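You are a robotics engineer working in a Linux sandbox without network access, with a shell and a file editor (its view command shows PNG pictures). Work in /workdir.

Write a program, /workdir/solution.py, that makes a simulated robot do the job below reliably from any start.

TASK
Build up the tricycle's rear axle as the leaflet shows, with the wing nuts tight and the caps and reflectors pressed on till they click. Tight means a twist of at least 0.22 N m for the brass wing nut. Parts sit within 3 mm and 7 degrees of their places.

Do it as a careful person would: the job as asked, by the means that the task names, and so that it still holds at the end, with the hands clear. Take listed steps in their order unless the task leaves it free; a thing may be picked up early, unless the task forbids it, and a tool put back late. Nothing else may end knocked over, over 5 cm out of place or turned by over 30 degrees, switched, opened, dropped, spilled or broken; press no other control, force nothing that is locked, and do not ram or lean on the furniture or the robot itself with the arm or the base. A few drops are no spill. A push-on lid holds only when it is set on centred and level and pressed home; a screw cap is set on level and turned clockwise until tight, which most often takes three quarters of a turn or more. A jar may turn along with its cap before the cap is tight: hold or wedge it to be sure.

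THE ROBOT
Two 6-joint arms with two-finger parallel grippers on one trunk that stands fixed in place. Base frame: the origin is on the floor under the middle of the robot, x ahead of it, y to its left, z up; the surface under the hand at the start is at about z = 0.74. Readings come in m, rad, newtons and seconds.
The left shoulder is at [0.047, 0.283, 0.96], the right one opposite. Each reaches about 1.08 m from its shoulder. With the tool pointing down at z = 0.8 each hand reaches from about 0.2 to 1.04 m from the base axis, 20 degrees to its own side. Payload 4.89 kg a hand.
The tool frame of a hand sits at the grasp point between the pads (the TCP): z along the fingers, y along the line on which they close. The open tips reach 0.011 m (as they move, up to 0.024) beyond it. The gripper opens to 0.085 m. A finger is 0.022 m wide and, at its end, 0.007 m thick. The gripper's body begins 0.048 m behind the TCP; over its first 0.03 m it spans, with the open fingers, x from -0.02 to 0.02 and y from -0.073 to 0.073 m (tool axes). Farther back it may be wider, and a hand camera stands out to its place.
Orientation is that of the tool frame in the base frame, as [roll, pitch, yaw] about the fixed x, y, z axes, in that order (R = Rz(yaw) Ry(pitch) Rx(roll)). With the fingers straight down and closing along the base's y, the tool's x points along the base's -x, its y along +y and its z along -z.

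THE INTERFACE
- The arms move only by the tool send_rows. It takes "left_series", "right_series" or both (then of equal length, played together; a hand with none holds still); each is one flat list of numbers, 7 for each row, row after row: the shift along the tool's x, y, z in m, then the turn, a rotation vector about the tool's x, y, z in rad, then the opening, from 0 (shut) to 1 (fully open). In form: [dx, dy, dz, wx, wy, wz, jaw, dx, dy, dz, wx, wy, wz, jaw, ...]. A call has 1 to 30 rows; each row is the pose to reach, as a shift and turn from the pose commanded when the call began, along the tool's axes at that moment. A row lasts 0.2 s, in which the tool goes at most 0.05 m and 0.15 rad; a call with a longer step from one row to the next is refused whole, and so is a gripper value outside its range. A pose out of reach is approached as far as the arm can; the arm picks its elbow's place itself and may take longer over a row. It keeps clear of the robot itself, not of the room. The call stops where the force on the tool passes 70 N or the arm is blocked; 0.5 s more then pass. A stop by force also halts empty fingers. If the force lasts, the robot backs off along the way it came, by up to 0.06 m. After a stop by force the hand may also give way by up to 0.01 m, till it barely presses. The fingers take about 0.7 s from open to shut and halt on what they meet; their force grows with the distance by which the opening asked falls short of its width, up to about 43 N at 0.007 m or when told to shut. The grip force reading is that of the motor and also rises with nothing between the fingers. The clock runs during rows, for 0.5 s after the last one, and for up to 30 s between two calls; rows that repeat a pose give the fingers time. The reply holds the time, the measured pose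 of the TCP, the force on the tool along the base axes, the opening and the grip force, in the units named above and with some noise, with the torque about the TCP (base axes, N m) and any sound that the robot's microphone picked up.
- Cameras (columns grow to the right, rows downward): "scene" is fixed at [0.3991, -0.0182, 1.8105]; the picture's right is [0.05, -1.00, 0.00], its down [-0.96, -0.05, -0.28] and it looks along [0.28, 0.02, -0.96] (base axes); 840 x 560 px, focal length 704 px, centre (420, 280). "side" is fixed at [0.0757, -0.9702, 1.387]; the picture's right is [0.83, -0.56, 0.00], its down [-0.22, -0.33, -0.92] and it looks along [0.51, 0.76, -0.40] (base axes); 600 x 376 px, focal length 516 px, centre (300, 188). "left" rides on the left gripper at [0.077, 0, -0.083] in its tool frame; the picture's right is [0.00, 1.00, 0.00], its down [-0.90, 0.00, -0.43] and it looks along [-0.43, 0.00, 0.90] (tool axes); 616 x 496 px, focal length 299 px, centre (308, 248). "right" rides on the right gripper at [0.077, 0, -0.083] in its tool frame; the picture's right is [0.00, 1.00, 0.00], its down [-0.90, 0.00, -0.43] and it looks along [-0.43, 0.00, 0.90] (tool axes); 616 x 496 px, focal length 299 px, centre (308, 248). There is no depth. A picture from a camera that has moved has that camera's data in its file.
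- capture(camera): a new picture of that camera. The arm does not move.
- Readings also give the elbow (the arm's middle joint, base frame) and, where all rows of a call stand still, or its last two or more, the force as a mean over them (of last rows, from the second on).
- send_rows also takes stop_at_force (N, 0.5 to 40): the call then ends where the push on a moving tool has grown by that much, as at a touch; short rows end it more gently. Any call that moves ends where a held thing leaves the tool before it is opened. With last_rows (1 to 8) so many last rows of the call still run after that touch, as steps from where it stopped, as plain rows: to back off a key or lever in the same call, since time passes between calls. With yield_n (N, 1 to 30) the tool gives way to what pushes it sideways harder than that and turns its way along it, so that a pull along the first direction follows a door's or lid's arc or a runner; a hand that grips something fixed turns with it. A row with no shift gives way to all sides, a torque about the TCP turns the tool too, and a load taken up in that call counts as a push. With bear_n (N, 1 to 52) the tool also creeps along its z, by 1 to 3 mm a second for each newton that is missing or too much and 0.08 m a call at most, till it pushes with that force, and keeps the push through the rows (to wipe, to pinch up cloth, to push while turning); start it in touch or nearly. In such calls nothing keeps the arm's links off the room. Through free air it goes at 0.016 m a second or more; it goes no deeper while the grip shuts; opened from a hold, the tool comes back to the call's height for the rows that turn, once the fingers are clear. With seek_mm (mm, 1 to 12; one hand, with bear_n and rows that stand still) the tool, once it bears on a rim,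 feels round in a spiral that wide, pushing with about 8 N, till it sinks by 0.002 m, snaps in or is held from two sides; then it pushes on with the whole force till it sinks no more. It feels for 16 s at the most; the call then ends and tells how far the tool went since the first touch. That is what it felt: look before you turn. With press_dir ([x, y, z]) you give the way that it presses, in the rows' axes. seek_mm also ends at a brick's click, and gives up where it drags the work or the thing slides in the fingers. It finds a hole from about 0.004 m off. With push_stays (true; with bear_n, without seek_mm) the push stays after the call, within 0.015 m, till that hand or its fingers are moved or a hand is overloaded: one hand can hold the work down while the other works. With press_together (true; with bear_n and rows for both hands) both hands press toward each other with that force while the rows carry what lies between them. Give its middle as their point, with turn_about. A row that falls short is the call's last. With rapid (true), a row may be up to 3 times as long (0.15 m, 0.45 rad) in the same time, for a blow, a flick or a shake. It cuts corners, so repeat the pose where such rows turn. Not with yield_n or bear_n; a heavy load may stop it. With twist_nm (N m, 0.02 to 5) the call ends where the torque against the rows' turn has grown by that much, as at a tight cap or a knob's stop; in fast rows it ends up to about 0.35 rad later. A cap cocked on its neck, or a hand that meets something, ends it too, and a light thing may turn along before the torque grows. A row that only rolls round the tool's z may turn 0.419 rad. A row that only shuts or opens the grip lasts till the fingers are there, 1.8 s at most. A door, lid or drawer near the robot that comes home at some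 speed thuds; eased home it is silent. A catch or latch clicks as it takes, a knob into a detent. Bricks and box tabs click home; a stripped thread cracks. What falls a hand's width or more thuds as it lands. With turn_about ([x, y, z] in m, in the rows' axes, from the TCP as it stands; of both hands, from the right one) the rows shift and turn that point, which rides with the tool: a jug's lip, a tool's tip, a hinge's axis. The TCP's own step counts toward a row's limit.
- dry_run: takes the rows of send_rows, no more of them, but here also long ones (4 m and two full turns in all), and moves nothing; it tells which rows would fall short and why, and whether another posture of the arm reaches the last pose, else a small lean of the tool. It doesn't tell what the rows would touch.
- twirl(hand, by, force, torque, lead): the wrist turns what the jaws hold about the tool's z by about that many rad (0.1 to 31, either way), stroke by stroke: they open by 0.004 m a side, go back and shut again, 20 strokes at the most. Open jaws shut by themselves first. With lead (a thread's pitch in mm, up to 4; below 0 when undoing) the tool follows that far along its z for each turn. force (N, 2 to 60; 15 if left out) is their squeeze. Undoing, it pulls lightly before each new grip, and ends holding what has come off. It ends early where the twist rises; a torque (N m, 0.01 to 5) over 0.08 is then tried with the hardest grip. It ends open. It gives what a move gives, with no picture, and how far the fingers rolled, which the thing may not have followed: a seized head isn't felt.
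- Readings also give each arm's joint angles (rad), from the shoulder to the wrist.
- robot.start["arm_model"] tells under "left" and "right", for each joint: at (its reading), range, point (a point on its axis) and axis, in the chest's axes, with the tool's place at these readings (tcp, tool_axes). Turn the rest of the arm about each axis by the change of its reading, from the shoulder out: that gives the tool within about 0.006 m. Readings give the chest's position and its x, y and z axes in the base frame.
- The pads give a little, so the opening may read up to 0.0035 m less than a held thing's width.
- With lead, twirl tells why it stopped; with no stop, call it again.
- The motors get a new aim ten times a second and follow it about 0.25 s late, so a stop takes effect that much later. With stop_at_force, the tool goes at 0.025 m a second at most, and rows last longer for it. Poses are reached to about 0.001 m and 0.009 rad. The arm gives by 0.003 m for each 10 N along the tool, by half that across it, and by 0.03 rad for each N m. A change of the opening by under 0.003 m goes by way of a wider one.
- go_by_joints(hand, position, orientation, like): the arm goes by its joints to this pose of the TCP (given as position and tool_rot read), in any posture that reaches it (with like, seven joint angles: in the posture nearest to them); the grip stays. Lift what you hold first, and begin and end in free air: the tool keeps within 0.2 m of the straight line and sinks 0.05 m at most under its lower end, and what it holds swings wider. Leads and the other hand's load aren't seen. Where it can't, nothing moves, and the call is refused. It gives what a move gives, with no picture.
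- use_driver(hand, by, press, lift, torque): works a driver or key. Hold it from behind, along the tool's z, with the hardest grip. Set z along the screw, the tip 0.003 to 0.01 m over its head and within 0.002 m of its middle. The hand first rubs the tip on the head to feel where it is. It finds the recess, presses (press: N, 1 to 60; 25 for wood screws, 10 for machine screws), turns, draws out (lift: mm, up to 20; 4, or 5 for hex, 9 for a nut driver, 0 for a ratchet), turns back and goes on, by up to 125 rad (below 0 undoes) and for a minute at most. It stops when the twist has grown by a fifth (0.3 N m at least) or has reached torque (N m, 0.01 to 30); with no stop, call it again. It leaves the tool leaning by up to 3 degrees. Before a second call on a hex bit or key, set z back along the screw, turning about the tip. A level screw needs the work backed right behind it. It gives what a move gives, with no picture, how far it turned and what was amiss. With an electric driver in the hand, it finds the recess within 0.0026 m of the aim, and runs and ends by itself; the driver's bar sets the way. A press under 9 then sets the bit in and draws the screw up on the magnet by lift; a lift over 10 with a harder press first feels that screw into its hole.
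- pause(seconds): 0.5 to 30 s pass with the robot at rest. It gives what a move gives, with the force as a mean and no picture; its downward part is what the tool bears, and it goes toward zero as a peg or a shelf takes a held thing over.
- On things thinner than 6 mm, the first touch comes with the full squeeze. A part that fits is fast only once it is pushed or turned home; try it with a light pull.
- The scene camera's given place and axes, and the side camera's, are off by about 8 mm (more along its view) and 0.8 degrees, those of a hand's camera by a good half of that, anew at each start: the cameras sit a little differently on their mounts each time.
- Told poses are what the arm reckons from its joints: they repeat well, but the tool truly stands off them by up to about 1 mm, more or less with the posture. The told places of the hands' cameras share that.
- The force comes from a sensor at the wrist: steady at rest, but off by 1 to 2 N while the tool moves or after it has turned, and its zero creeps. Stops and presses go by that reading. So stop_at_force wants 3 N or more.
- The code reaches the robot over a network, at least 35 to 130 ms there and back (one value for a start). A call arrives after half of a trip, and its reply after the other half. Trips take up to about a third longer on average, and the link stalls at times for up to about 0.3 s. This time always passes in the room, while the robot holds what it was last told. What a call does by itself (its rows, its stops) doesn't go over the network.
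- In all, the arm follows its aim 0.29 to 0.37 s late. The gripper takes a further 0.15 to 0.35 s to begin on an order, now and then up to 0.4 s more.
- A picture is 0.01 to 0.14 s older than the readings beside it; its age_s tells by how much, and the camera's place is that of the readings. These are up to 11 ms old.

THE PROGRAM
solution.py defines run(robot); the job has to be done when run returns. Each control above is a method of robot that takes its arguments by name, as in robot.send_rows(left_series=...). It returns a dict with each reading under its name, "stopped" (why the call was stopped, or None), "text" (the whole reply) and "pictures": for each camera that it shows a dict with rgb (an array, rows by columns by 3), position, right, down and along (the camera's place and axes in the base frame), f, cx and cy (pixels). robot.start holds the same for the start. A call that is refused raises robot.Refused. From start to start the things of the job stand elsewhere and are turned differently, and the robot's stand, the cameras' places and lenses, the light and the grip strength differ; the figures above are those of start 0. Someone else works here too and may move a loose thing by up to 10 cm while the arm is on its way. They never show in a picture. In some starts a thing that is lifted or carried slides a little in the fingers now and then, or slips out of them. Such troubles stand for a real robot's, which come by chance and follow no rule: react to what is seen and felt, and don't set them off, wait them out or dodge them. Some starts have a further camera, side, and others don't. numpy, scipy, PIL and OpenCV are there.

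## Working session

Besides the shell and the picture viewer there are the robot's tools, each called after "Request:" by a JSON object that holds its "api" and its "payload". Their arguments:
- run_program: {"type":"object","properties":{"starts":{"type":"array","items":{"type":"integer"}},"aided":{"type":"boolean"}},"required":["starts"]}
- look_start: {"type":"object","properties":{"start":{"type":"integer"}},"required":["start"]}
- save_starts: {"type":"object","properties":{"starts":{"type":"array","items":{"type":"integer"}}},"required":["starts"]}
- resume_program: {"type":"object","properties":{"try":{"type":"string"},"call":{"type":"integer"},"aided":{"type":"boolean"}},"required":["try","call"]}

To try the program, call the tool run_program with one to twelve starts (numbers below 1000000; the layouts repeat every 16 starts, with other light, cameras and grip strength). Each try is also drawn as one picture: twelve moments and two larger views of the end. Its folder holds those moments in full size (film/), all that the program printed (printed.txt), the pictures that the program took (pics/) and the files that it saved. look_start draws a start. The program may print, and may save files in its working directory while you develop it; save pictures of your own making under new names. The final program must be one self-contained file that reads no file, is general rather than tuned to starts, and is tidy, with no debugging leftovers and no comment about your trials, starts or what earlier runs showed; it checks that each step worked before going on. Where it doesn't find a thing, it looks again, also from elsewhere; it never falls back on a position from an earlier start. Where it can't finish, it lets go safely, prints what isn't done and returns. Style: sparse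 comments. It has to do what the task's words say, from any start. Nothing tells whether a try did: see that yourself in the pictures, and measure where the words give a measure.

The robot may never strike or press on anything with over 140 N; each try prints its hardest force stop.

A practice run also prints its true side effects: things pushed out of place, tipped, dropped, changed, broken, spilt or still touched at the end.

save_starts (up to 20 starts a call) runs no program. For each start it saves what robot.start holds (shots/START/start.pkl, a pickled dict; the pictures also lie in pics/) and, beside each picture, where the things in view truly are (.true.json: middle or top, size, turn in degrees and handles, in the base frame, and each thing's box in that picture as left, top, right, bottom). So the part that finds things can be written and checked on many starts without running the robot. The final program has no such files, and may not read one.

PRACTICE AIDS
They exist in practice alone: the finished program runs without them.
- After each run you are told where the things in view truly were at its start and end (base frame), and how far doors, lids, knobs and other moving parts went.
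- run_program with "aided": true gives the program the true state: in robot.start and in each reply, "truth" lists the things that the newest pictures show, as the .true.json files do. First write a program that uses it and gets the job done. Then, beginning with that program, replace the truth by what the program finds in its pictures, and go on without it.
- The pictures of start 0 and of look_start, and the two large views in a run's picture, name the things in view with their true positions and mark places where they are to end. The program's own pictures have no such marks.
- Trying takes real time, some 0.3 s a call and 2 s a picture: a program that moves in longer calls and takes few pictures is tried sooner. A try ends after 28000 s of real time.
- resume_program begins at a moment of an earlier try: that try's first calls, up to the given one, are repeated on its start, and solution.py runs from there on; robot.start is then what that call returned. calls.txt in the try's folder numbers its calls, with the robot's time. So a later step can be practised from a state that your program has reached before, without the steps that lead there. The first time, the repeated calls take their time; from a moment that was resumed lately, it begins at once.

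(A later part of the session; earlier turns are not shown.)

View /workdir/runs/050_start316/film.png

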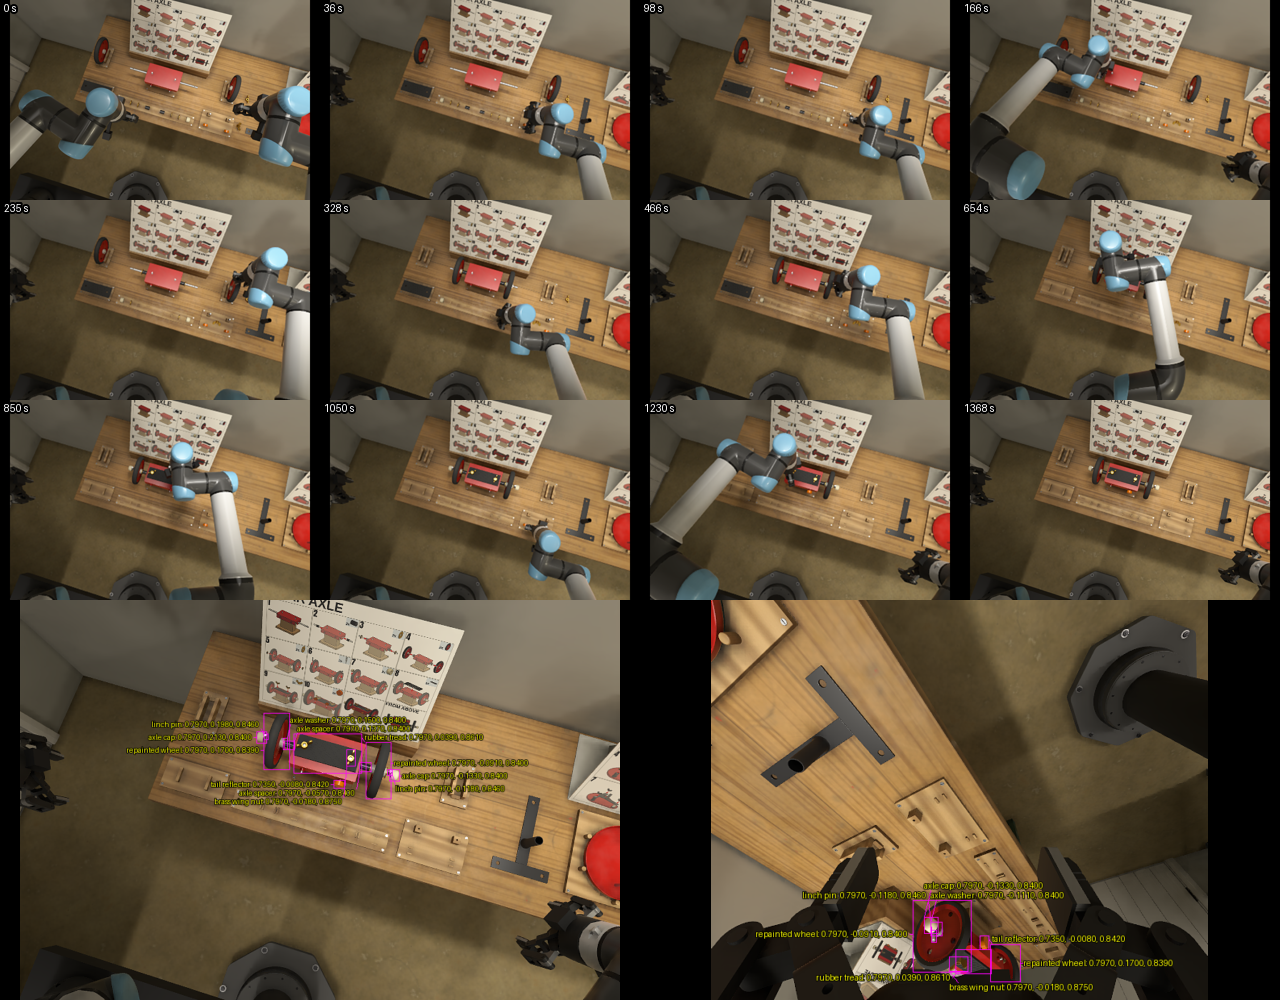

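```bash
cd /workdir && cat src/80_job.py
```

```text
# ---------------------------------------------------------------- the job

ATTEMPTS = 18
PROPS = 12
TIGHT = 0.35


class Job(Station):
    def run(self):
        views = self.get_bearings()
        nuts = [part for part in self.parts if part.shape is NUT]
        for nut in nuts:
            self.find(nut, views=views)
        nuts[0].pose, nuts[1].pose = sorted((nut.pose for nut in nuts), key=lambda pose: -pose.z[2])
        for nut in sorted(nuts, key=lambda nut: nut.pose.p[0]):
            self.persist(self.clear_away, nut)
        for part in self.parts:
            self.persist(self.mount, part)
            part.done = len(part.falls) < PROPS

    def persist(self, step, part):
        """Repeats the step till it tells that it is done."""
        for _ in range(ATTEMPTS):
            start, self.plan = part.pose, None
            try:
                if step(part):
                    return
            except Retry as trouble:
                print(f'{part.name}: {trouble}')
                if self.plan and not isinstance(trouble, Moved):
                    part.failures.append(self.plan)
                self.put_back()
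                self.find(part, part.pose if part.shape.rests(part.pose, self.obstacles(part)) else start)
        raise GiveUp(f'the {part.name} has not gone on in {ATTEMPTS} attempts')

    def clear_away(self, nut):
        """Moves a wing nut that would be hard to get at once the wheels are on."""
        now = self.obstacles(nut)
        later = FIXTURES + [b + [[-0.008], [0.008]] if part.shape is WHEEL else b
                            for part in self.parts if part is not nut
                            for b in part.shape.boxes(part.pose if part.shape in (NUT, REFLECTOR) else part.home)]
        plan = plan_next(self.hands, nut, nut.pose, later)
        if plan and plan.cost < (4.5 if angle(nut.pose.z, Z) < 1 else 10):
            return True
        detour = plan_detour(self.hands, nut, nut.pose, now, BENCH_SPOTS, later)
        if detour and not (plan and plan.cost < plan_next(self.hands, nut, detour.end, later).cost + 1):
            self.pick(nut, detour)
            self.set_down(detour.end)
        return plan or detour or len(nut.pushes) > 3 or not self.drag_out(nut)

    def mount(self, part):
        boxes = self.obstacles(part)
        plan = plan_fit(self.hands, part, part.pose, boxes)
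        regrip = (not plan or plan.cost > 8) and plan_regrip(self.hands, part, part.pose, boxes, plan)
        if plan and not regrip:
            self.pick(part, plan)
            self.fit(part, plan.hand)
            if part.shape is NUT:
                self.tighten(part, plan.hand)
            return part.shape is not PIN or self.stands(part, plan.hand)
        plan = regrip or plan_detour(self.hands, part, part.pose, boxes, SPOTS, boxes)
        if plan:
            self.pick(part, plan)
            self.set_down(plan.end)
        elif not self.drag_out(part):
            raise GiveUp(f'the {part.name} lies where the fingers cannot get at it')

    def drag_out(self, part):
        """Draws the part toward the open bench; tells whether there was a way to."""
        nuts = [nut for nut in self.parts if nut.shape is NUT and not nut.done]
        stroke = (plan_stroke(self.hands, part, self.obstacles(part))
                  or plan_stroke(self.hands, part, self.obstacles(part, *nuts)))
        if not stroke:
            return False
        (hand, start, opening, way), before = stroke, part.pose
        note('push', part.name, hand.name, start.p * 1e3, angle(start.z, -Z), way * 1e3, opening)
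        self.use(hand).travel(start.shifted(-STAND_OFF * start.z), opening)
        hand.set_opening(opening)
        met = hand.push(STAND_OFF * start.z, 0.002, 4)
        if norm(hand.pose.p - start.p) < 0.004:
            if lies_thin(part) and not opening:
                hand.press(-Z, 4, [hand.aim.shifted(way * t ** 2) for t in np.linspace(0, 1, 30)])
            else:
                hand.shift(0.001 * met * Z)
                hand.set_opening(0)
                hand.push(way + 0.002 * (hand.gap > 0.001) * Z, 0.004, 5)
        guess = before.shifted((hand.pose.p - start.p) * [1, 1, 0])
        hand.set_opening(opening)
        hand.shift(-STAND_OFF * start.z, 0.01)
        self.find(part, guess)
        if (part.pose.p - before.p) @ way < 0.3 * way @ way:
            part.pushes.append(way)
        return True

    # -- taking up and putting down

    def pick(self, part, plan):
        note('plan', part.name, plan)
        self.plan, hand, start = plan, self.use(plan.hand), plan.start
        goal = start @ plan.grip
        hand.travel(goal.shifted(-STAND_OFF * goal.z), plan.width + SLACK)
        seen = self.sight(hand, part, start)
        least, most = mm(1.5, 2.5) if part.pose is part.store else mm(0, 4)
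        part.doubted = not part.doubted and (not seen or norm(seen.p - start.p) > most)
        if part.doubted:
            raise Moved('it is not where it was')
        if seen and least < norm(seen.p - start.p) < most:
            start, goal = seen, seen @ plan.grip
            hand.move(hand.within_reach(goal.shifted(-0.8 * STAND_OFF * goal.z)))
        if lies_thin(part) and start.p[2] < floor_under(start.p)[2] + 0.003:
            # only the lowest corner of a slanted pad gets down beside it
            goal = goal.shifted(-0.08 * (~goal)(start.p)[0] * goal.R[:, 0] * [1, 1, 0])
        if hand.push(goal.p - hand.aim.p, 0.003, 5) or lies_thin(part) and hand.push(-0.005 * Z, 0.0004, 4):
            hand.shift(-0.0008 * goal.z)
            if (goal.p - hand.aim.p) @ goal.z > 0.0035:
                hand.shift(-STAND_OFF * goal.z)
                raise Retry('a finger has met something')
        hand.set_opening(0)
        note('gripped', (hand.pose.p - goal.p) * 1e3, hand.gap, hand.force)
        if not max(0.0007, plan.width - 0.004) < hand.gap < plan.width + 0.002:
            self.let_go()
            raise Retry('the fingers have missed it')
        grip = ~Pose((~hand.pose)(start.p) - Y * (~hand.pose)(goal.p)[1], plan.grip.R.T)
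        self.plan, self.held = plan._replace(grip=grip, start=start), part
        hand.load, hand.held_gap = (~grip)(part.shape.cloud), hand.gap
        cloud = start(part.shape.cloud)
        lift = max(LIFT * Z, LIFT / 2 * Z, key=lambda up: min(0.003, distance(cloud + up, self.obstacles()).min()))
        if not part.sits(start) and hand.push(hand.within_reach(hand.aim.shifted(lift)).p - hand.aim.p, 0.005, 15):
            raise Retry('it does not come up')

    def carried(self):
        return self.plan.hand.pose @ ~self.plan.grip

    def let_go(self):
        hand = self.plan.hand
        self.held = hand.load = None
        hand.set_opening(max(self.plan.width, hand.gap) + SLACK)
        hand.move(hand.within_reach(hand.aim.shifted(-STAND_OFF * hand.aim.z)), 0.01)

    def lower(self, pose):
        part, hand = self.held, self.plan.hand
        hand.travel((pose @ self.plan.grip).shifted(LIFT * Z))
        if not hand.push(-(LIFT - 0.006) * Z, 0.004, 6):
            hand.push(-0.009 * Z, 0.001, 4)
        note('lowered', (self.carried().p - pose.p) * 1e3, bool(hand.stopped))
        part.pose = pose.shifted((self.carried().p - pose.p) * [1, 1, 0])
        self.let_go()

    def set_down(self, pose):
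        part, shape = self.held, self.held.shape
        self.lower(pose)
        part.stops.append(pose.p)
        if shape is NUT and angle(pose.z, Z) < 30:
            foot = min(NUT.points, key=lambda point: point @ pose.R[2])
            R = squared_up(NUT, pose, 30).R
            part.pose = Pose(part.pose(foot) - R @ foot, R)
        seen = self.sight(self.plan.hand, part, part.pose)
        if not seen:
            raise Moved('it has not stayed as it was set down')
        part.pose = seen

    def put_back(self):
        """Empties the hand: a part that would fall goes back where it was taken from."""
        if self.held:
            part, hand = self.held, self.plan.hand
            hand.held_gap = 0
            try:
                hand.set_opening(0)
                if not part.sits(self.carried()) and norm(self.carried().p - self.plan.start.p) > 0.005:
                    if norm(self.carried().p - part.home.p) < part.run + 0.01:
                        hand.push(part.home.z * (part.run + 0.015 - self.short()), 0.004, 15)
                    if not hand.stopped:
                        self.lower(self.plan.start)
            except Retry:
                pass
        if self.held:
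            self.held.pose = self.carried()
            self.let_go()

    # -- fitting

    def short(self):
        """How far the held part still has to go."""
        return (self.carried().p - self.held.home.p) @ self.held.home.z

    def fit(self, part, hand):
        hand.heard = []
        if not part.sits(self.plan.start):
            self.offer(part, hand)
        if part.shape is NUT:
            self.start_thread(hand)
        elif part.shape in (CAP, REFLECTOR):
            self.click(part, hand)
        elif part.shape is PIN:
            self.prop(part, hand)
        else:
            self.slide(part, hand)
        part.pose = self.plan.end if part.shape is not NUT else Pose(part.home.p + self.short() * Z, self.carried().R)
        self.let_go()
        self.confirm(part, hand, part.run + 0.001 if part.shape is NUT else 0.0025)

    def confirm(self, part, hand, proud):
        """Looks whether the part has stayed in its place, standing out of it by no more than this."""
        def in_place(pose):
            return pose and part.sits(pose) and (~part.home)(pose.p)[2] < proud

        seen = self.sight(hand, part, part.pose)
        if not in_place(seen):
            self.find(part, part.pose)
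        elif part.shape is NUT:
            part.pose = seen
        if not in_place(part.pose) or hand.heard[-1:] == ['pop']:
            raise Retry('it has not stayed in its place')

    def offer(self, part, hand):
        """Brings the part's hole onto the axle, stud or peg, or the pin's point into its hole."""
        out = part.home.z
        hand.travel((self.plan.end @ self.plan.grip).shifted(out * (part.run + 0.014)))
        across = hand.pose.R.T[::2] if part.shape.radius > 0.05 else unit(cross(out, hand.pose.R[:, 1]))
        seen = self.sight(hand, part, self.carried(), across)
        if seen and norm(seen.p - self.carried().p) > 0.0025 and not part.failures:
            self.plan = self.plan._replace(grip=~Pose(seen.p, self.carried().R) @ hand.pose)
        hand.move((self.plan.end @ self.plan.grip).shifted(out * (part.run + 0.005)))
        met = hand.push(-out * (0.016 if part.run > 0.015 else 0.01), 0.001, 4)
        if met and part.shape is not NUT and self.short() > 0.0025:
            note('rim', (self.carried().p - part.home.p) * 1e3)
            hand.press(-out, 8, seek_mm=7 if part.failures else 4)
            note('sought', (self.carried().p - part.home.p) * 1e3)

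    def slide(self, part, hand):
        """Pushes the part home; where it binds, the hand eases off and tries a little to one side."""
        out, aside = part.home.z, np.zeros(3)
        for force, x, y in ((5, 0, 0), (7, -0.7, 0), (7, 0, 0.7), (7, 0, -0.7), (9, 0.7, 0), (12, 0, 0)):
            if self.short() > 0.0025 and force > 5:
                self.line_up(part, hand)
                eased = part.home.R @ mm(x, y, 0)
                hand.play([hand.aim.shifted(eased - aside + 0.0015 * out)], stop_at_force=10)
                aside = eased
            if self.short() > (0.0012 if x <= y == 0 else 0.0025):
                hand.push(-out * (self.short() + 0.003), 0.004, force)
                note('slid', (self.carried().p - part.home.p) * 1e3, hand.force, bool(hand.stopped))
        if self.short() > 0.0025:
            raise Retry('it does not slide home')

    def line_up(self, part, hand):
        """A part that has swivelled in the fingers and gone on askew swivels back as the hand goes to the axis."""
        before, astray = hand.aim, part.home.R @ ((~part.home)(self.carried().p) * [1, 1, 0])
        if norm(astray) > 0.0018 and self.short() < part.run - 0.005 and hand.push(-astray, 0.001, 5):
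            hand.move(before)

    def prop(self, pin, hand):
        """The top-heavy pin topples as far as its hole lets it, unless it is left propped against the hole's side."""
        self.slide(pin, hand)
        side, fallen = (-1) ** len(pin.falls), np.clip(sum(pin.falls), -3, 3)
        aslant = Pose(pin.home.p + mm(0.7 * side - 0.4 * fallen, 0, 3), turn(Y, -4 * side) @ self.plan.end.R)
        hand.move(aslant @ self.plan.grip)
        hand.push(-0.006 * Z, 0.001, 4)
        hand.shift(-0.0015 * Z)
        note('propped', (self.carried().p - pin.home.p) * 1e3, hand.force)

    def stands(self, pin, hand):
        """Whether a view along the axle shows the pin near upright, or it is no use to prop it again."""
        view, boxes = hand.look(), self.obstacles(pin)
        fits = [snap([view], PIN, Pose(pin.home.p + mm(a / 9, 0, 0), turn(Y, a)), boxes, X, Y) for a in (-6, -2, 2, 6)]
        seen, edges = max(fits, key=lambda fit: fit[1])
        note('lean', np.degrees(seen.z[0]), edges, unit(view.o - seen.p))
        if edges > 0.45 and angle(seen.z, Z) < 4.9 and abs(unit(view.o - seen.p)[0]) < 0.4:
            return True
        pin.falls.append(np.sign(seen.z[0]))
        if len(pin.falls) >= PROPS:
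            print(f'The {pin.name} may lean too far.')
        return len(pin.falls) >= PROPS

    def click(self, part, hand):
        out = part.home.z
        self.slide(part, hand)
        for force in (7, 11, 16, 22):
            if hand.heard[-1:] != ['snap']:
                hand.press(-out, force)
                note('pressed', force, self.short() * 1e3, hand.force, hand.heard)
        if hand.heard[-1:] != ['snap'] and not hand.push(out * 0.007, 0.0005, 3):
            raise Retry('it does not click')

    def start_thread(self, hand):
        grip = self.plan.grip
        nut, turns = hand.aim @ ~grip, np.linspace(0, FIRST_TURN, 15)
        for force in (5, 7, 9):
            note('on stud', self.carried().p * 1e3)
            hand.press(-Z, force, [nut.spun(-a) @ grip for a in turns[1:]])
            caught = hand.push(0.004 * Z, 0.0005, 3)
            note('pull', caught, self.carried().p * 1e3)
            if caught:
                return
            nut = Pose(np.r_[nut.p[:2], self.carried().p[2]], nut.R)
            hand.play([nut.spun(-a) @ grip for a in turns[::-1]])
        raise Retry('it does not catch the thread')

    def tighten(self, nut, hand):
        """The half-open fingers drive the wings like a fork, half a turn at a stroke."""
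        def sweep(start, end, step):
            return [level.spun(roll) for roll in np.linspace(start, end, int(abs(end - start) / step) + 2)]

        def roll_of(R):
            return np.degrees(hand.roll(Pose(level.p, R)))

        level, wide, fork, lag, end = fork_pose(hand, nut), 0.052, 0.021, 36, 110
        wings = roll_of(squared_up(NUT, nut.pose, 30).R @ DOWN)
        for stroke in range(24):
            wings = (wings + 165) % 180 - 165
            if stroke:
                poses = sweep(roll_of(hand.aim.R), wings, 23)
                hand.play(poses, [wide] * len(poses))
            else:
                hand.travel(level.spun(wings).shifted(0.03 * Z), wide)
                hand.move(level.spun(wings), 0.01)
            hand.set_opening(fork)
            hand.play(sweep(wings, end, 20 if stroke < 8 else 8)[1:], twist_nm=0.3)
            twists = [hand.torque[2]] if hand.stopped else []
            while 0 < len(twists) < 9 and twists[-1] - twists[0] < TIGHT + 0.05:
                hand.play([hand.aim.spun(4)])
                twists.append(hand.torque[2])
            wings = max(wings, roll_of(hand.aim.R) - lag)
            if twists:
                # the sensor's zero wanders as the wrist turns, so the twist is read off its release
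                hand.set_opening(wide)
                note('stroke', stroke, np.array(twists) * 100, hand.torque[2] * 100, hand.heard)
                if twists[-1] - hand.torque[2] > TIGHT:
                    break
        else:
            raise GiveUp(f'the {nut.name} does not get tight')
        nut.pose = Pose(nut.home.p, exp(swing(level.z, -Z)) @ level.spun(wings).R @ DOWN)
        hand.move(hand.within_reach(hand.aim.shifted(STAND_OFF * Z)), 0.01)
        self.confirm(nut, hand, 0.003)


def attempt(step):
    """Whatever stops a step, the hands still have to let go and clear off."""
    try:
        step()
    except Exception as trouble:
        print(f'Stopped: {trouble}.')


def run(robot):
    job = Job(robot)
    attempt(job.run)
    attempt(job.put_back)
    for hand in job.hands:
        attempt(hand.park)
    undone = [part.name for part in job.parts if not part.done]
    print(f"Not done: {', '.join(undone)}." if undone else 'The rear axle is built up.')
```

```bash
cd /workdir && awk '$2>1000 && $2<1180' runs/050_start316/calls.txt | awk '{printf "%s:%s:%s  ", $1,$2,substr($4,1,3)}'; echo; ls runs/050_start316/pics | grep png | tail -110 | tr '\n' ' '; cat dev/mont.py
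```

```text
436:1000.5:sen  437:1001.9:sen  438:1005.4:sen  439:1007.3:sen  440:1010.2:sen  441:1011.6:sen  442:1013.3:sen  443:1013.4:cap  444:1019.0:sen  445:1019.1:cap  446:1020.2:sen  447:1022.9:sen  448:1024.4:sen  449:1026.5:sen  450:1033.4:sen  451:1034.3:sen  452:1036.4:sen  453:1038.8:sen  454:1040.3:sen  455:1042.0:sen  456:1042.0:cap  457:1044.4:sen  458:1044.5:cap  459:1045.6:sen  460:1048.3:sen  461:1049.8:sen  462:1051.8:sen  463:1055.8:sen  464:1055.8:cap  465:1057.0:sen  466:1060.2:sen  467:1061.4:sen  468:1063.3:sen  469:1065.0:sen  470:1065.0:cap  471:1068.9:sen  472:1069.0:cap  473:1072.1:sen  474:1073.6:sen  475:1075.7:sen  476:1078.9:sen  477:1080.0:sen  478:1081.7:sen  479:1083.3:sen  480:1085.4:sen  481:1085.5:cap  482:1088.2:sen  483:1088.3:cap  484:1092.0:sen  485:1092.1:cap  486:1098.2:sen  487:1098.3:cap  488:1103.2:sen  489:1103.2:cap  490:1106.2:sen  491:1106.3:cap  492:1109.4:sen  493:1109.5:cap  494:1111.6:sen  495:1111.7:cap  496:1114.2:sen  497:1114.3:cap  498:1117.2:sen  499:1120.6:sen  500:1120.6:cap  501:1122.2:sen  502:1122.3:cap  503:1125.8:sen  504:1128.9:sen  505:1129.0:cap  506:1132.3:sen  507:1132.4:cap  508:1135.2:sen  509:1135.2:cap  510:1139.1:sen  511:1139.2:cap  512:1143.2:sen  513:1143.2:cap  514:1145.6:sen  515:1145.7:cap  516:1151.9:sen  517:1155.3:sen  518:1155.4:cap  519:1157.9:sen  520:1158.0:cap  521:1159.8:sen  522:1159.8:cap  523:1161.8:sen  524:1161.8:cap  525:1163.9:sen  526:1164.0:cap  527:1165.9:sen  528:1168.4:sen  529:1168.5:cap  530:1171.4:sen  531:1171.5:cap  532:1175.2:sen  533:1175.3:cap  
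252_right.png 255_left.png 262_left.png 271_left.png 272_left.png 274_left.png 280_left.png 290_left.png 293_right.png 299_right.png 309_right.png 313_left.png 318_left.png 324_left.png 328_right.png 335_right.png 343_right.png 387_right.png 389_right.png 400_right.png 402_right.png 408_right.png 417_right.png 459_right.png 461_right.png 471_right.png 473_right.png 475_right.png 477_right.png 479_right.png 481_right.png 483_right.png 495_right.png 497_right.png 508_right.png 510_right.png 517_right.png 523_right.png 525_right.png 534_right.png 536_right.png 538_right.png 540_right.png 542_right.png 545_right.png 547_right.png 549_right.png 551_right.png 554_left.png 556_left.png 559_right.png 561_right.png 563_right.png 565_right.png 567_right.png 569_right.png 572_left.png 574_left.png 576_left.png 578_left.png 580_left.png 584_right.png 586_right.png 588_right.png 591_left.png 593_left.png 595_left.png 597_left.png 600_right.png 602_right.png 604_right.png 606_right.png 608_right.png 610_right.png 614_left.png 616_left.png 618_left.png 620_left.png 622_left.png 624_left.png 627_right.png 629_right.png 631_right.png 633_right.png 635_right.png 637_right.png 640_right.png 642_right.png 644_right.png 646_right.png 649_right.png 651_right.png 653_right.png 655_right.png 657_right.png 659_right.png 661_right.png 663_right.png 666_left.png 668_left.png 671_right.png 673_right.png 676_left.png 678_left.png 680_left.png 682_left.png 684_left.png 686_left.png 688_left.png 690_left.png import sys, pickle, numpy as np
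from PIL import Image, ImageDraw
def load(f):
    if f.endswith('.pkl'): return Image.fromarray(pickle.load(open(f,'rb'))['rgb'])
    return Image.open(f).convert('RGB')
out, cols, scale = sys.argv[1], int(sys.argv[2]), float(sys.argv[3])
crop=None
fs=sys.argv[4:]
if ',' in fs[0]: crop=[int(x) for x in fs[0].split(',')]; fs=fs[1:]
ims=[load(f) for f in fs]
if crop: ims=[i.crop(crop) for i in ims]
ims=[i.resize((int(i.width*scale),int(i.height*scale)),Image.LANCZOS) for i in ims]
w,h=max(i.width for i in ims),max(i.height for i in ims)
M=Image.new('RGB',(w*cols,h*((len(ims)+cols-1)//cols)))
for k,(i,f) in enumerate(zip(ims,fs)):
    ImageDraw.Draw(i).text((3,3),f.split('/')[-1][:-4],fill=(255,255,0)); M.paste(i,(k%cols*w,k//cols*h))
M.save(out)
```

```bash
cd /workdir && cat src/50_hand.py
```

```text
# ---------------------------------------------------------------- one arm

SIDES = ('left', 1), ('right', -1)
CAMERA = mm(77, 0, -83)
UPPER_ARM, FOREARM, WRIST_ASIDE, WRIST_AHEAD, HAND_LENGTH = 0.425, 0.392, 0.134, 0.1, 0.242
BEND_LIMIT, ROLL_LIMIT = np.radians([269, 168])
HEIGHTS = mm(0, 70, *range(100, 251, 10), 270, 300, 330, 360)
GIVE = mm(0.15, 0.15, 0.3)


class Hand:
    """pose is the tool's pose as read, aim the pose that it was last told to take."""

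    def __init__(self, robot, reply, name, side, frame, obstacles):
        self.robot, self.name, self.side, self.obstacles = robot, name, side, obstacles
        self.seat, self.gain = np.zeros(6), 1.0
        self.load, self.held_gap = None, 0.0
        self.reply, self.heard = reply, []
        self.set_frame(frame)
        self.opening = min(self.gap, OPEN)

    def set_frame(self, frame):
        start = self.robot.start
        self.frame, self.to_bench = frame, ~Pose(frame[:3], exp(Z * frame[3]))
        self.shoulder = self.to_bench(np.add(start['chest position'], start['arm_model'][self.name]['point'][0]))
        self.read(self.reply)
        self.aim, self.free_moves = self.pose, 1

    def read(self, reply):
        def reading(key):
            return np.array(reply[f'{self.name}_{key}'])

        self.reply, self.stopped = reply, reply['stopped']
        axes = Rotation.from_euler('xyz', reading('tool_rot')).as_matrix()
        self.pose = self.to_bench @ Pose(reading('position'), axes)
        self.force = self.to_bench.R @ reading('contact_force')
        self.torque = self.to_bench.R @ reading('wrist_torque')
        self.gap = float(reading('finger_gap'))
        self.heard += re.findall('snap|pop', ' '.join(re.findall('^heard.*', reply['text'], re.M)))

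    def look(self):
        view = View(self.robot.capture(camera=self.name)['pictures'][self.name], self.frame, self.seat, self.gain)
        view.no_finger = view.mask([finger for points in (PAD, np.vstack([PAD[PAD[:, 2] < -0.012], KNUCKLE]))
                                    for finger in np.split(self.pose(fingers(points, self.gap)), 2)], 0.001)
        return view

    # -- what the arm can do

    def wrist(self, p, pointing):
        """The wrist's centre, the normal of the arm's plane and the axis of the middle wrist joint."""
        centre = p - HAND_LENGTH * pointing
        x, y, _ = centre - self.shoulder
        heading = np.arctan2(y, x) + self.side * np.arcsin(min(1, WRIST_ASIDE / np.hypot(x, y)))
        inward = self.side * np.array([np.sin(heading), -np.cos(heading), 0])
        return centre, inward, -self.side * unit(cross(pointing, inward))

    def roll(self, pose):
        ahead = self.wrist(pose.p, pose.z)[2] @ pose.R
        return np.arctan2(ahead[1], -ahead[0])

    def spare_reach(self, pose):
        """How much farther the arm could stretch; below zero if it cannot take this pose."""
        centre, inward, ahead = self.wrist(pose.p, pose.z)
        arm = centre - WRIST_AHEAD * ahead - WRIST_ASIDE * inward - self.shoulder
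        stretch = norm(arm)
        if stretch < 0.25 or centre[2] < 0.1 or not -0.8 < inward @ pose.z < 0.95:
            return -1.0
        fold = np.arccos(min(1, (stretch ** 2 + FOREARM ** 2 - UPPER_ARM ** 2) / (2 * stretch * FOREARM)))
        bend = np.arccos(arm[2] / stretch) + fold + np.arcsin(0.999 * ahead[2])
        if bend > BEND_LIMIT or ahead @ pose.R[:, 0] > -np.cos(ROLL_LIMIT):
            return -1.0
        return UPPER_ARM + FOREARM - 0.0008 - stretch

    def clearance(self, places, R, gap, boxes, load=None):
        """Least room round the hand, the wrist and the load, for each place of the TCP."""
        places = np.atleast_2d(places)
        centre, inward, ahead = self.wrist(places[0], R[:, 2])
        root = centre - WRIST_AHEAD * ahead - WRIST_ASIDE * inward
        links = np.vstack([centre + np.outer([0, -0.05, -0.11], ahead), root + np.outer([0.07, -0.01], inward),
                           root + np.outer([0.07, 0.14], unit(self.shoulder - root))])
        groups = [(fingers(PAD, gap), 0), (fingers(KNUCKLE, gap), 0.002), (BODY, 0.005),
                  ((links - places[0]) @ R, 0.06)]
        if load is not None:
            groups.append((load, 0))
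        rooms = [distance(np.vstack(places[:, None] + points @ R.T), boxes) - margin for points, margin in groups]
        return np.min([room.reshape(len(places), -1).min(1) for room in rooms], 0)

    def within_reach(self, pose):
        """The pose, drawn in toward the shoulder as far as need be."""
        inward = unit((self.shoulder - pose.p) * [1, 1, 0])
        steps = (pose.shifted(inward * d) for d in np.arange(0, 0.3, 0.003))
        return next((step for step in steps if self.spare_reach(step) > 0), pose)

    def leg(self, start, end):
        """Poses along a straight line, a row apart, with the wrist rolling the way it is free to."""
        lean = [swing(-Z, start.z), swing(-Z, end.z)]
        roll = [self.roll(start), self.roll(end)]

        def pose(t):
            p = start.p + t * (end.p - start.p)
            z = exp(lean[0] + t * (lean[1] - lean[0])) @ -Z
            x = exp(z * (roll[0] + t * (roll[1] - roll[0]))) @ -self.wrist(p, z)[2]
            return Pose(p, np.c_[x, cross(z, x), z])

        ts = np.linspace(0, 1, 25)
        coarse = [pose(t) for t in ts]
        stride = 0.045 if self.load is None else 0.02
        steps = [max(norm(b.p - a.p) / stride, norm(log(a.R.T @ b.R)) / 0.13, 1e-6) for a, b in zip(coarse, coarse[1:])]
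        along = np.r_[0, np.cumsum(steps)]
        return [pose(t) for t in np.interp(np.linspace(0, along[-1], int(along[-1]) + 2)[1:], along, ts)]

    def room(self, a, b, gap, boxes):
        """Least room on the step from one pose to the next."""
        return self.clearance(np.linspace(b.p, a.p, 5)[:4], b.R, gap, boxes, self.load).min()

    def route(self, goal, gap, boxes):
        """The lowest way up, across and down that keeps clear of everything."""
        def passable(start, end, need):
            leg = self.leg(start, end)
            if all(self.spare_reach(b) > -0.001 and norm(log(a.R.T @ b.R)) < 0.147
                   and self.room(a, b, gap, boxes) > need for a, b in zip([start] + leg, leg)):
                return leg + leg[-1:]

        def exits(pose, order):
            """Poses at the height that can be got to from this one, with the way between the two."""
            room, aside = self.room(pose, pose, gap, boxes), np.sign(pose.p[1]) * Y
            need = min(margin, max(room - 0.002, min(room, 0.002) - squeeze))
            for back in backs:
                for way in (unit((self.shoulder - pose.p) * [1, 1, 0]), -pose.z, aside)[:3 if back else 1]:
                    shift = way * back + Z * max(0, height - pose.p[2] - way[2] * back)
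                    stops = [pose] + [pose.shifted(way * back)] * (way is aside)
                    stops += [self.within_reach(pose.shifted(shift))] * bool(shift.any())
                    legs = [passable(a, b, need) for a, b in itertools.pairwise(stops[::order])]
                    if all(legs):
                        yield stops[-1], sum(legs, [])

        margin, detours = 0.015 if self.load is None else 0.006, (0, 0.05, 0.12, 0.2)
        heights = [height for height in HEIGHTS if not 0 < height < min(self.aim.p[2], goal.p[2])]
        manners = ((0,), 0.0003), (detours, 0.0003), (detours, 0.004)
        for (backs, squeeze), height in itertools.product(manners, heights):
            for (a, up), (b, down) in itertools.product(exits(self.aim, 1), exits(goal, -1)):
                across = passable(a, b, margin)
                if across:
                    return up + across + down

    # -- moving

    def play(self, poses, openings=None, **options):
        rows = list(zip(poses, openings or [self.opening] * len(poses)))
        while rows:
            batch, rows, start = rows[:30], rows[30:], self.aim
            series = [np.r_[(~start)(pose.p), log(start.R.T @ pose.R), np.clip(opening / OPEN, 0, 1)]
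                      for pose, opening in batch]
            try:
                self.read(self.robot.send_rows(**{f'{self.name}_series': np.ravel(series).tolist()}, **options))
            except self.robot.Refused as refusal:
                raise Retry(f'a move of the {self.name} hand was refused: {refusal}')
            self.aim, self.opening = batch[-1]
            self.follow_aim(start, options)
            if self.load is not None and self.gap < max(self.held_gap - 0.0025, 0.0005):
                raise Moved(f'the part has slipped in the {self.name} hand')
            if self.stopped and not options and (self.load is not None or 'left the tool' not in self.stopped):
                raise Retry(f'the {self.name} hand was stopped: {self.stopped}')
            if self.stopped:
                break

    def follow_aim(self, start, options):
        """Keeps aim in step with the robot's own, which a stop or a press changes."""
        way, miss = self.aim.p - start.p, ~self.aim @ self.pose
        free = not options and norm(way) > 0.002
        if 'bear_n' in options:
            pressed = np.array(options['press_dir'])
            depth = max(0, -self.force @ self.aim.R @ pressed) * GIVE[2]
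            self.aim, self.free_moves = Pose(self.pose(pressed * depth), self.aim.R), 0
        elif self.stopped and 'stop_at_force' in options and norm(log(miss.R)) < 0.03:
            self.aim = Pose(start.p + unit(way) * (unit(way) @ (self.pose.p - start.p)), self.aim.R)
            self.free_moves = min(self.free_moves, 2)
        elif self.stopped or free and (norm(miss.p) > 0.003 or norm(log(miss.R)) > 0.02):
            self.aim, self.free_moves = self.pose, 1
        elif free:
            self.free_moves = min(self.free_moves + 1, 6)
            self.aim = self.aim @ Pose(miss.p / self.free_moves, exp(log(miss.R) / max(self.free_moves, 3)))

    def travel(self, goal, opening=None):
        """Goes by a clear way, feeling along where it is narrow; the fingers wait till they have room to move."""
        opening = self.opening if opening is None else opening
        gap, boxes = opening if self.load is None else self.gap, np.array(self.obstacles())
        poses = self.route(self.within_reach(goal), gap, boxes)
        if not poses:
            raise Retry(f'the {self.name} hand has no clear way')
        cramped = self.room(self.aim, self.aim, gap, boxes) < min(0, self.room(self.aim, self.aim, self.gap, boxes))
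        steps = zip([self.aim] + poses, poses)
        for narrow, stretch in itertools.groupby(steps, lambda step: self.room(*step, gap, boxes) < 0.004):
            stretch = [pose for _, pose in stretch]
            openings = None if narrow and cramped else [opening] * len(stretch)
            self.play(stretch, openings, **({'stop_at_force': 15} if narrow else {}))
            if narrow and self.stopped:
                self.aim = self.pose
                raise Retry(f'the {self.name} hand has met something')
            if norm(self.pose.p - stretch[-1].p) > 0.015:
                break
        if 0.003 < norm(self.pose.p - poses[-1].p) < 0.015:
            self.move(poses[-1])
        if norm(self.pose.p - poses[-1].p) > 0.008:
            raise Retry(f'the {self.name} arm has fallen short')
        if self.opening != opening:
            self.set_opening(opening)

    def line(self, goal, step):
        shift, spin = goal.p - self.aim.p, log(self.aim.R.T @ goal.R)
        n = int(max(norm(shift) / step, norm(spin) / 0.13)) + 1
        return [Pose(self.aim.p + shift * k / n, self.aim.R @ exp(spin * k / n)) for k in range(1, n + 1)]

    def move(self, goal, step=0.02):
        self.play(self.line(goal, step) + [goal])

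    def shift(self, way, step=0.02):
        self.move(self.aim.shifted(way), step)

    def push(self, way, step, force):
        """Shifts the tool until it meets this force; tells whether it did."""
        self.play(self.line(self.aim.shifted(way), step), stop_at_force=force)
        return bool(self.stopped)

    def press(self, direction, force, poses=None, **options):
        """Bears on in this direction, then lets up."""
        self.play(poses or [self.aim] * 10, bear_n=force, press_dir=(direction @ self.aim.R).tolist(), **options)
        self.play(self.line(Pose(self.pose.p - direction * force * 3e-5, self.aim.R), 0.005))

    def set_opening(self, opening):
        self.play([self.aim] * 2, [opening] * 2)

    def park(self):
        spot = Pose(mm(-260, self.side * 490, 280), tool(-self.side * 60, 10))
        if norm(self.pose.p - spot.p) > 0.02:
            self.travel(spot)

    # -- looking

    def viewpoints(self, target, nearest, boxes):
        """Poses from which the camera sees the target, with the way from the target to the camera."""
        found, sight, hazards = [], unit(np.array([-0.3, 0, 1])), self.obstacles()
        around = target + lattice((-0.012, 0.012), (-0.012, 0.012), (0.004,))
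        for yaw, tilt in itertools.product(range(-150, 181, 30), (-15, 0, 15, 30, 45, 60)):
            R = tool(yaw, tilt)
            for away in nearest + np.array([0, 0.05, 0.12, 0.2]):
                pose = Pose(target - R @ (CAMERA + sight * away), R)
                if self.spare_reach(pose) > 0.005 and self.clearance(*pose, OPEN, hazards)[0] > 0.025:
                    covered = hidden(pose(CAMERA), around, boxes).mean()
                    found.append((pose, pose(CAMERA) - target, 200 * away + 100 * covered + 0.2 * abs(tilt)))
                    break
        return found

    def calibrate(self):
        s, views, spots = self.side, [], []
        stations = [((-110, 300), 0, 25, 0.27), ((-110, 260), 85, 15, 0.23), ((-130, 260), 0, -25, 0.22),
                    ((-60, 150), -45, 25, 0.25), ((-130, 220), -95, 15, 0.2),
                    ((-130, 290), 40, 0, 0.2), ((-130, 290), -50, -15, 0.2), ((-140, 240), 0, 35, 0.2)]
        for (x, y), yaw, tilt, away in stations:
            R = tool(s * yaw, tilt)
            pose = Pose(mm(x, s * y, 10) - R @ (CAMERA + np.array([-0.43, 0, 0.9]) * away), R)
            for _ in range(20):
                if self.spare_reach(pose) < 0.01:
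                    pose = pose.shifted(-0.015 * X)
                elif self.clearance(*pose, OPEN, self.obstacles())[0] < 0.03:
                    pose = pose.shifted(0.015 * Z)
            self.travel(pose, OPEN)
            view = self.look()
            if not views:
                self.gain = view.gain = view.wood_gain()
            views.append(view)
            spots.append(find_screws(view))
            if len(views) >= 5:
                frame, seat, hits = fit_screws(views, spots, self.frame, self.seat)
                if (hits >= 3).sum() >= 5:
                    self.seat = seat
                    self.set_frame(frame)
                    return views
        raise GiveUp(f'the {self.name} camera does not find the screws of the fixtures')
```

```bash
cd /workdir/runs/050_start316/pics && python /workdir/dev/mont.py /workdir/pics/m316.png 4 0.6 495_right.png 497_right.png 508_right.png 510_right.png 517_right.png 523_right.png 525_right.png 534_right.png 536_right.png 538_right.png 540_right.png 542_right.png
```

```text
(no output)
```

View /workdir/pics/m316.png

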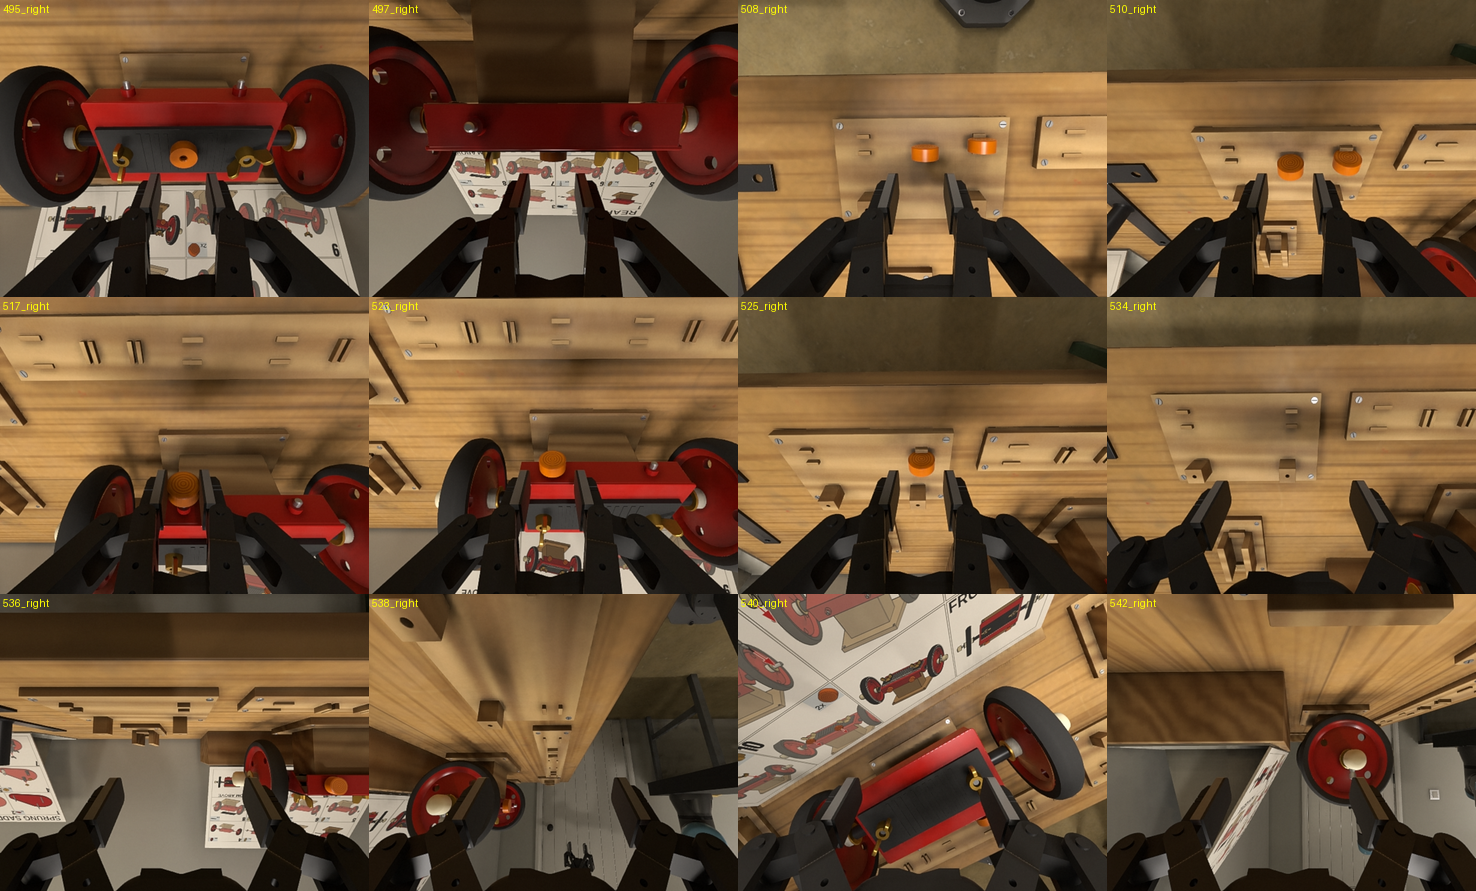

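```bash
cd /workdir && python -m py_compile solution.py && echo compiled; cmp solution.py runs/050_start316/solution.py && echo "same as run 050"; grep -nE "open\(|truth|note\(|pickle|\.save|imwrite|import " solution.py; echo ---; grep -n "#" solution.py; echo ---; grep -n "print(" solution.py; echo ---; for d in runs/050_*; do echo "$d: $(tr '\n' '|' < $d/printed.txt)"; done; rm -rf __pycache__
```

```text
compiled
same as run 050
7:import functools
8:import itertools
9:import re
10:from collections import Counter, namedtuple
12:import cv2
13:import numpy as np
14:from scipy import ndimage
15:from scipy.optimize import least_squares
16:from scipy.spatial.transform import Rotation
---
116:# ---------------------------------------------------------------- the work station
149:    # the pegs, studs and axle of the tricycle
153:    # the wall and the leaflet
157:    # the seat post, saddle and leaflet of the next job
191:# ---------------------------------------------------------------- the gripper's shape
219:# ---------------------------------------------------------------- the parts
220:# A part's z is its axis and points the way it would come off the tricycle.
242:            costs += 2  # level fingertips tend to ride up onto a thin disc
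350:# ---------------------------------------------------------------- seeing
751:# ---------------------------------------------------------------- one arm
797:    # -- what the arm can do
896:    # -- moving
988:    # -- looking
1032:# ---------------------------------------------------------------- choosing a hand and a grip
1041:# grip is the tool's pose in the part's frame; start and end are poses of the part
1177:# ---------------------------------------------------------------- drawing a part into the open
1261:# ---------------------------------------------------------------- keeping track of the parts
1380:# ---------------------------------------------------------------- the job
1473:    # -- taking up and putting down
1488:            # only the lowest corner of a slanted pad gets down beside it
1555:    # -- fitting
1691:                # the sensor's zero wanders as the wrist turns, so the twist is read off its release
---
1408:                print(f'{part.name}: {trouble}')
1641:            print(f'The {pin.name} may lean too far.')
1707:        print(f'Stopped: {trouble}.')
1717:    print(f"Not done: {', '.join(undone)}." if undone else 'The rear axle is built up.')
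---
runs/050_start304: left washer: the part has slipped in the left hand|left washer: it is not where it was|The rear axle is built up.|
runs/050_start305: The rear axle is built up.|
runs/050_start306: The rear axle is built up.|
runs/050_start307: The rear axle is built up.|
runs/050_start308: The rear axle is built up.|
runs/050_start310: right spacer: the part has slipped in the right hand|left spacer: the part has slipped in the left hand|left linch pin: the part has slipped in the left hand|The rear axle is built up.|
runs/050_start313: The rear axle is built up.|
runs/050_start314: left spacer: the part has slipped in the left hand|left spacer: the part has slipped in the left hand|The rear axle is built up.|
runs/050_start315: right reflector: the part has slipped in the right hand|right reflector: it is not where it was|right reflector: it has not stayed as it was set down|The rear axle is built up.|
runs/050_start316: right linch pin: the part has slipped in the right hand|right reflector: the part has slipped in the right hand|left reflector: the part has slipped in the right hand|Stopped: the left reflector is nowhere to be seen.|Not done: left reflector.|
runs/050_start317: tread: the part has slipped in the left hand|The rear axle is built up.|
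runs/050_start318: left reflector: the part has slipped in the right hand|The rear axle is built up.|
```

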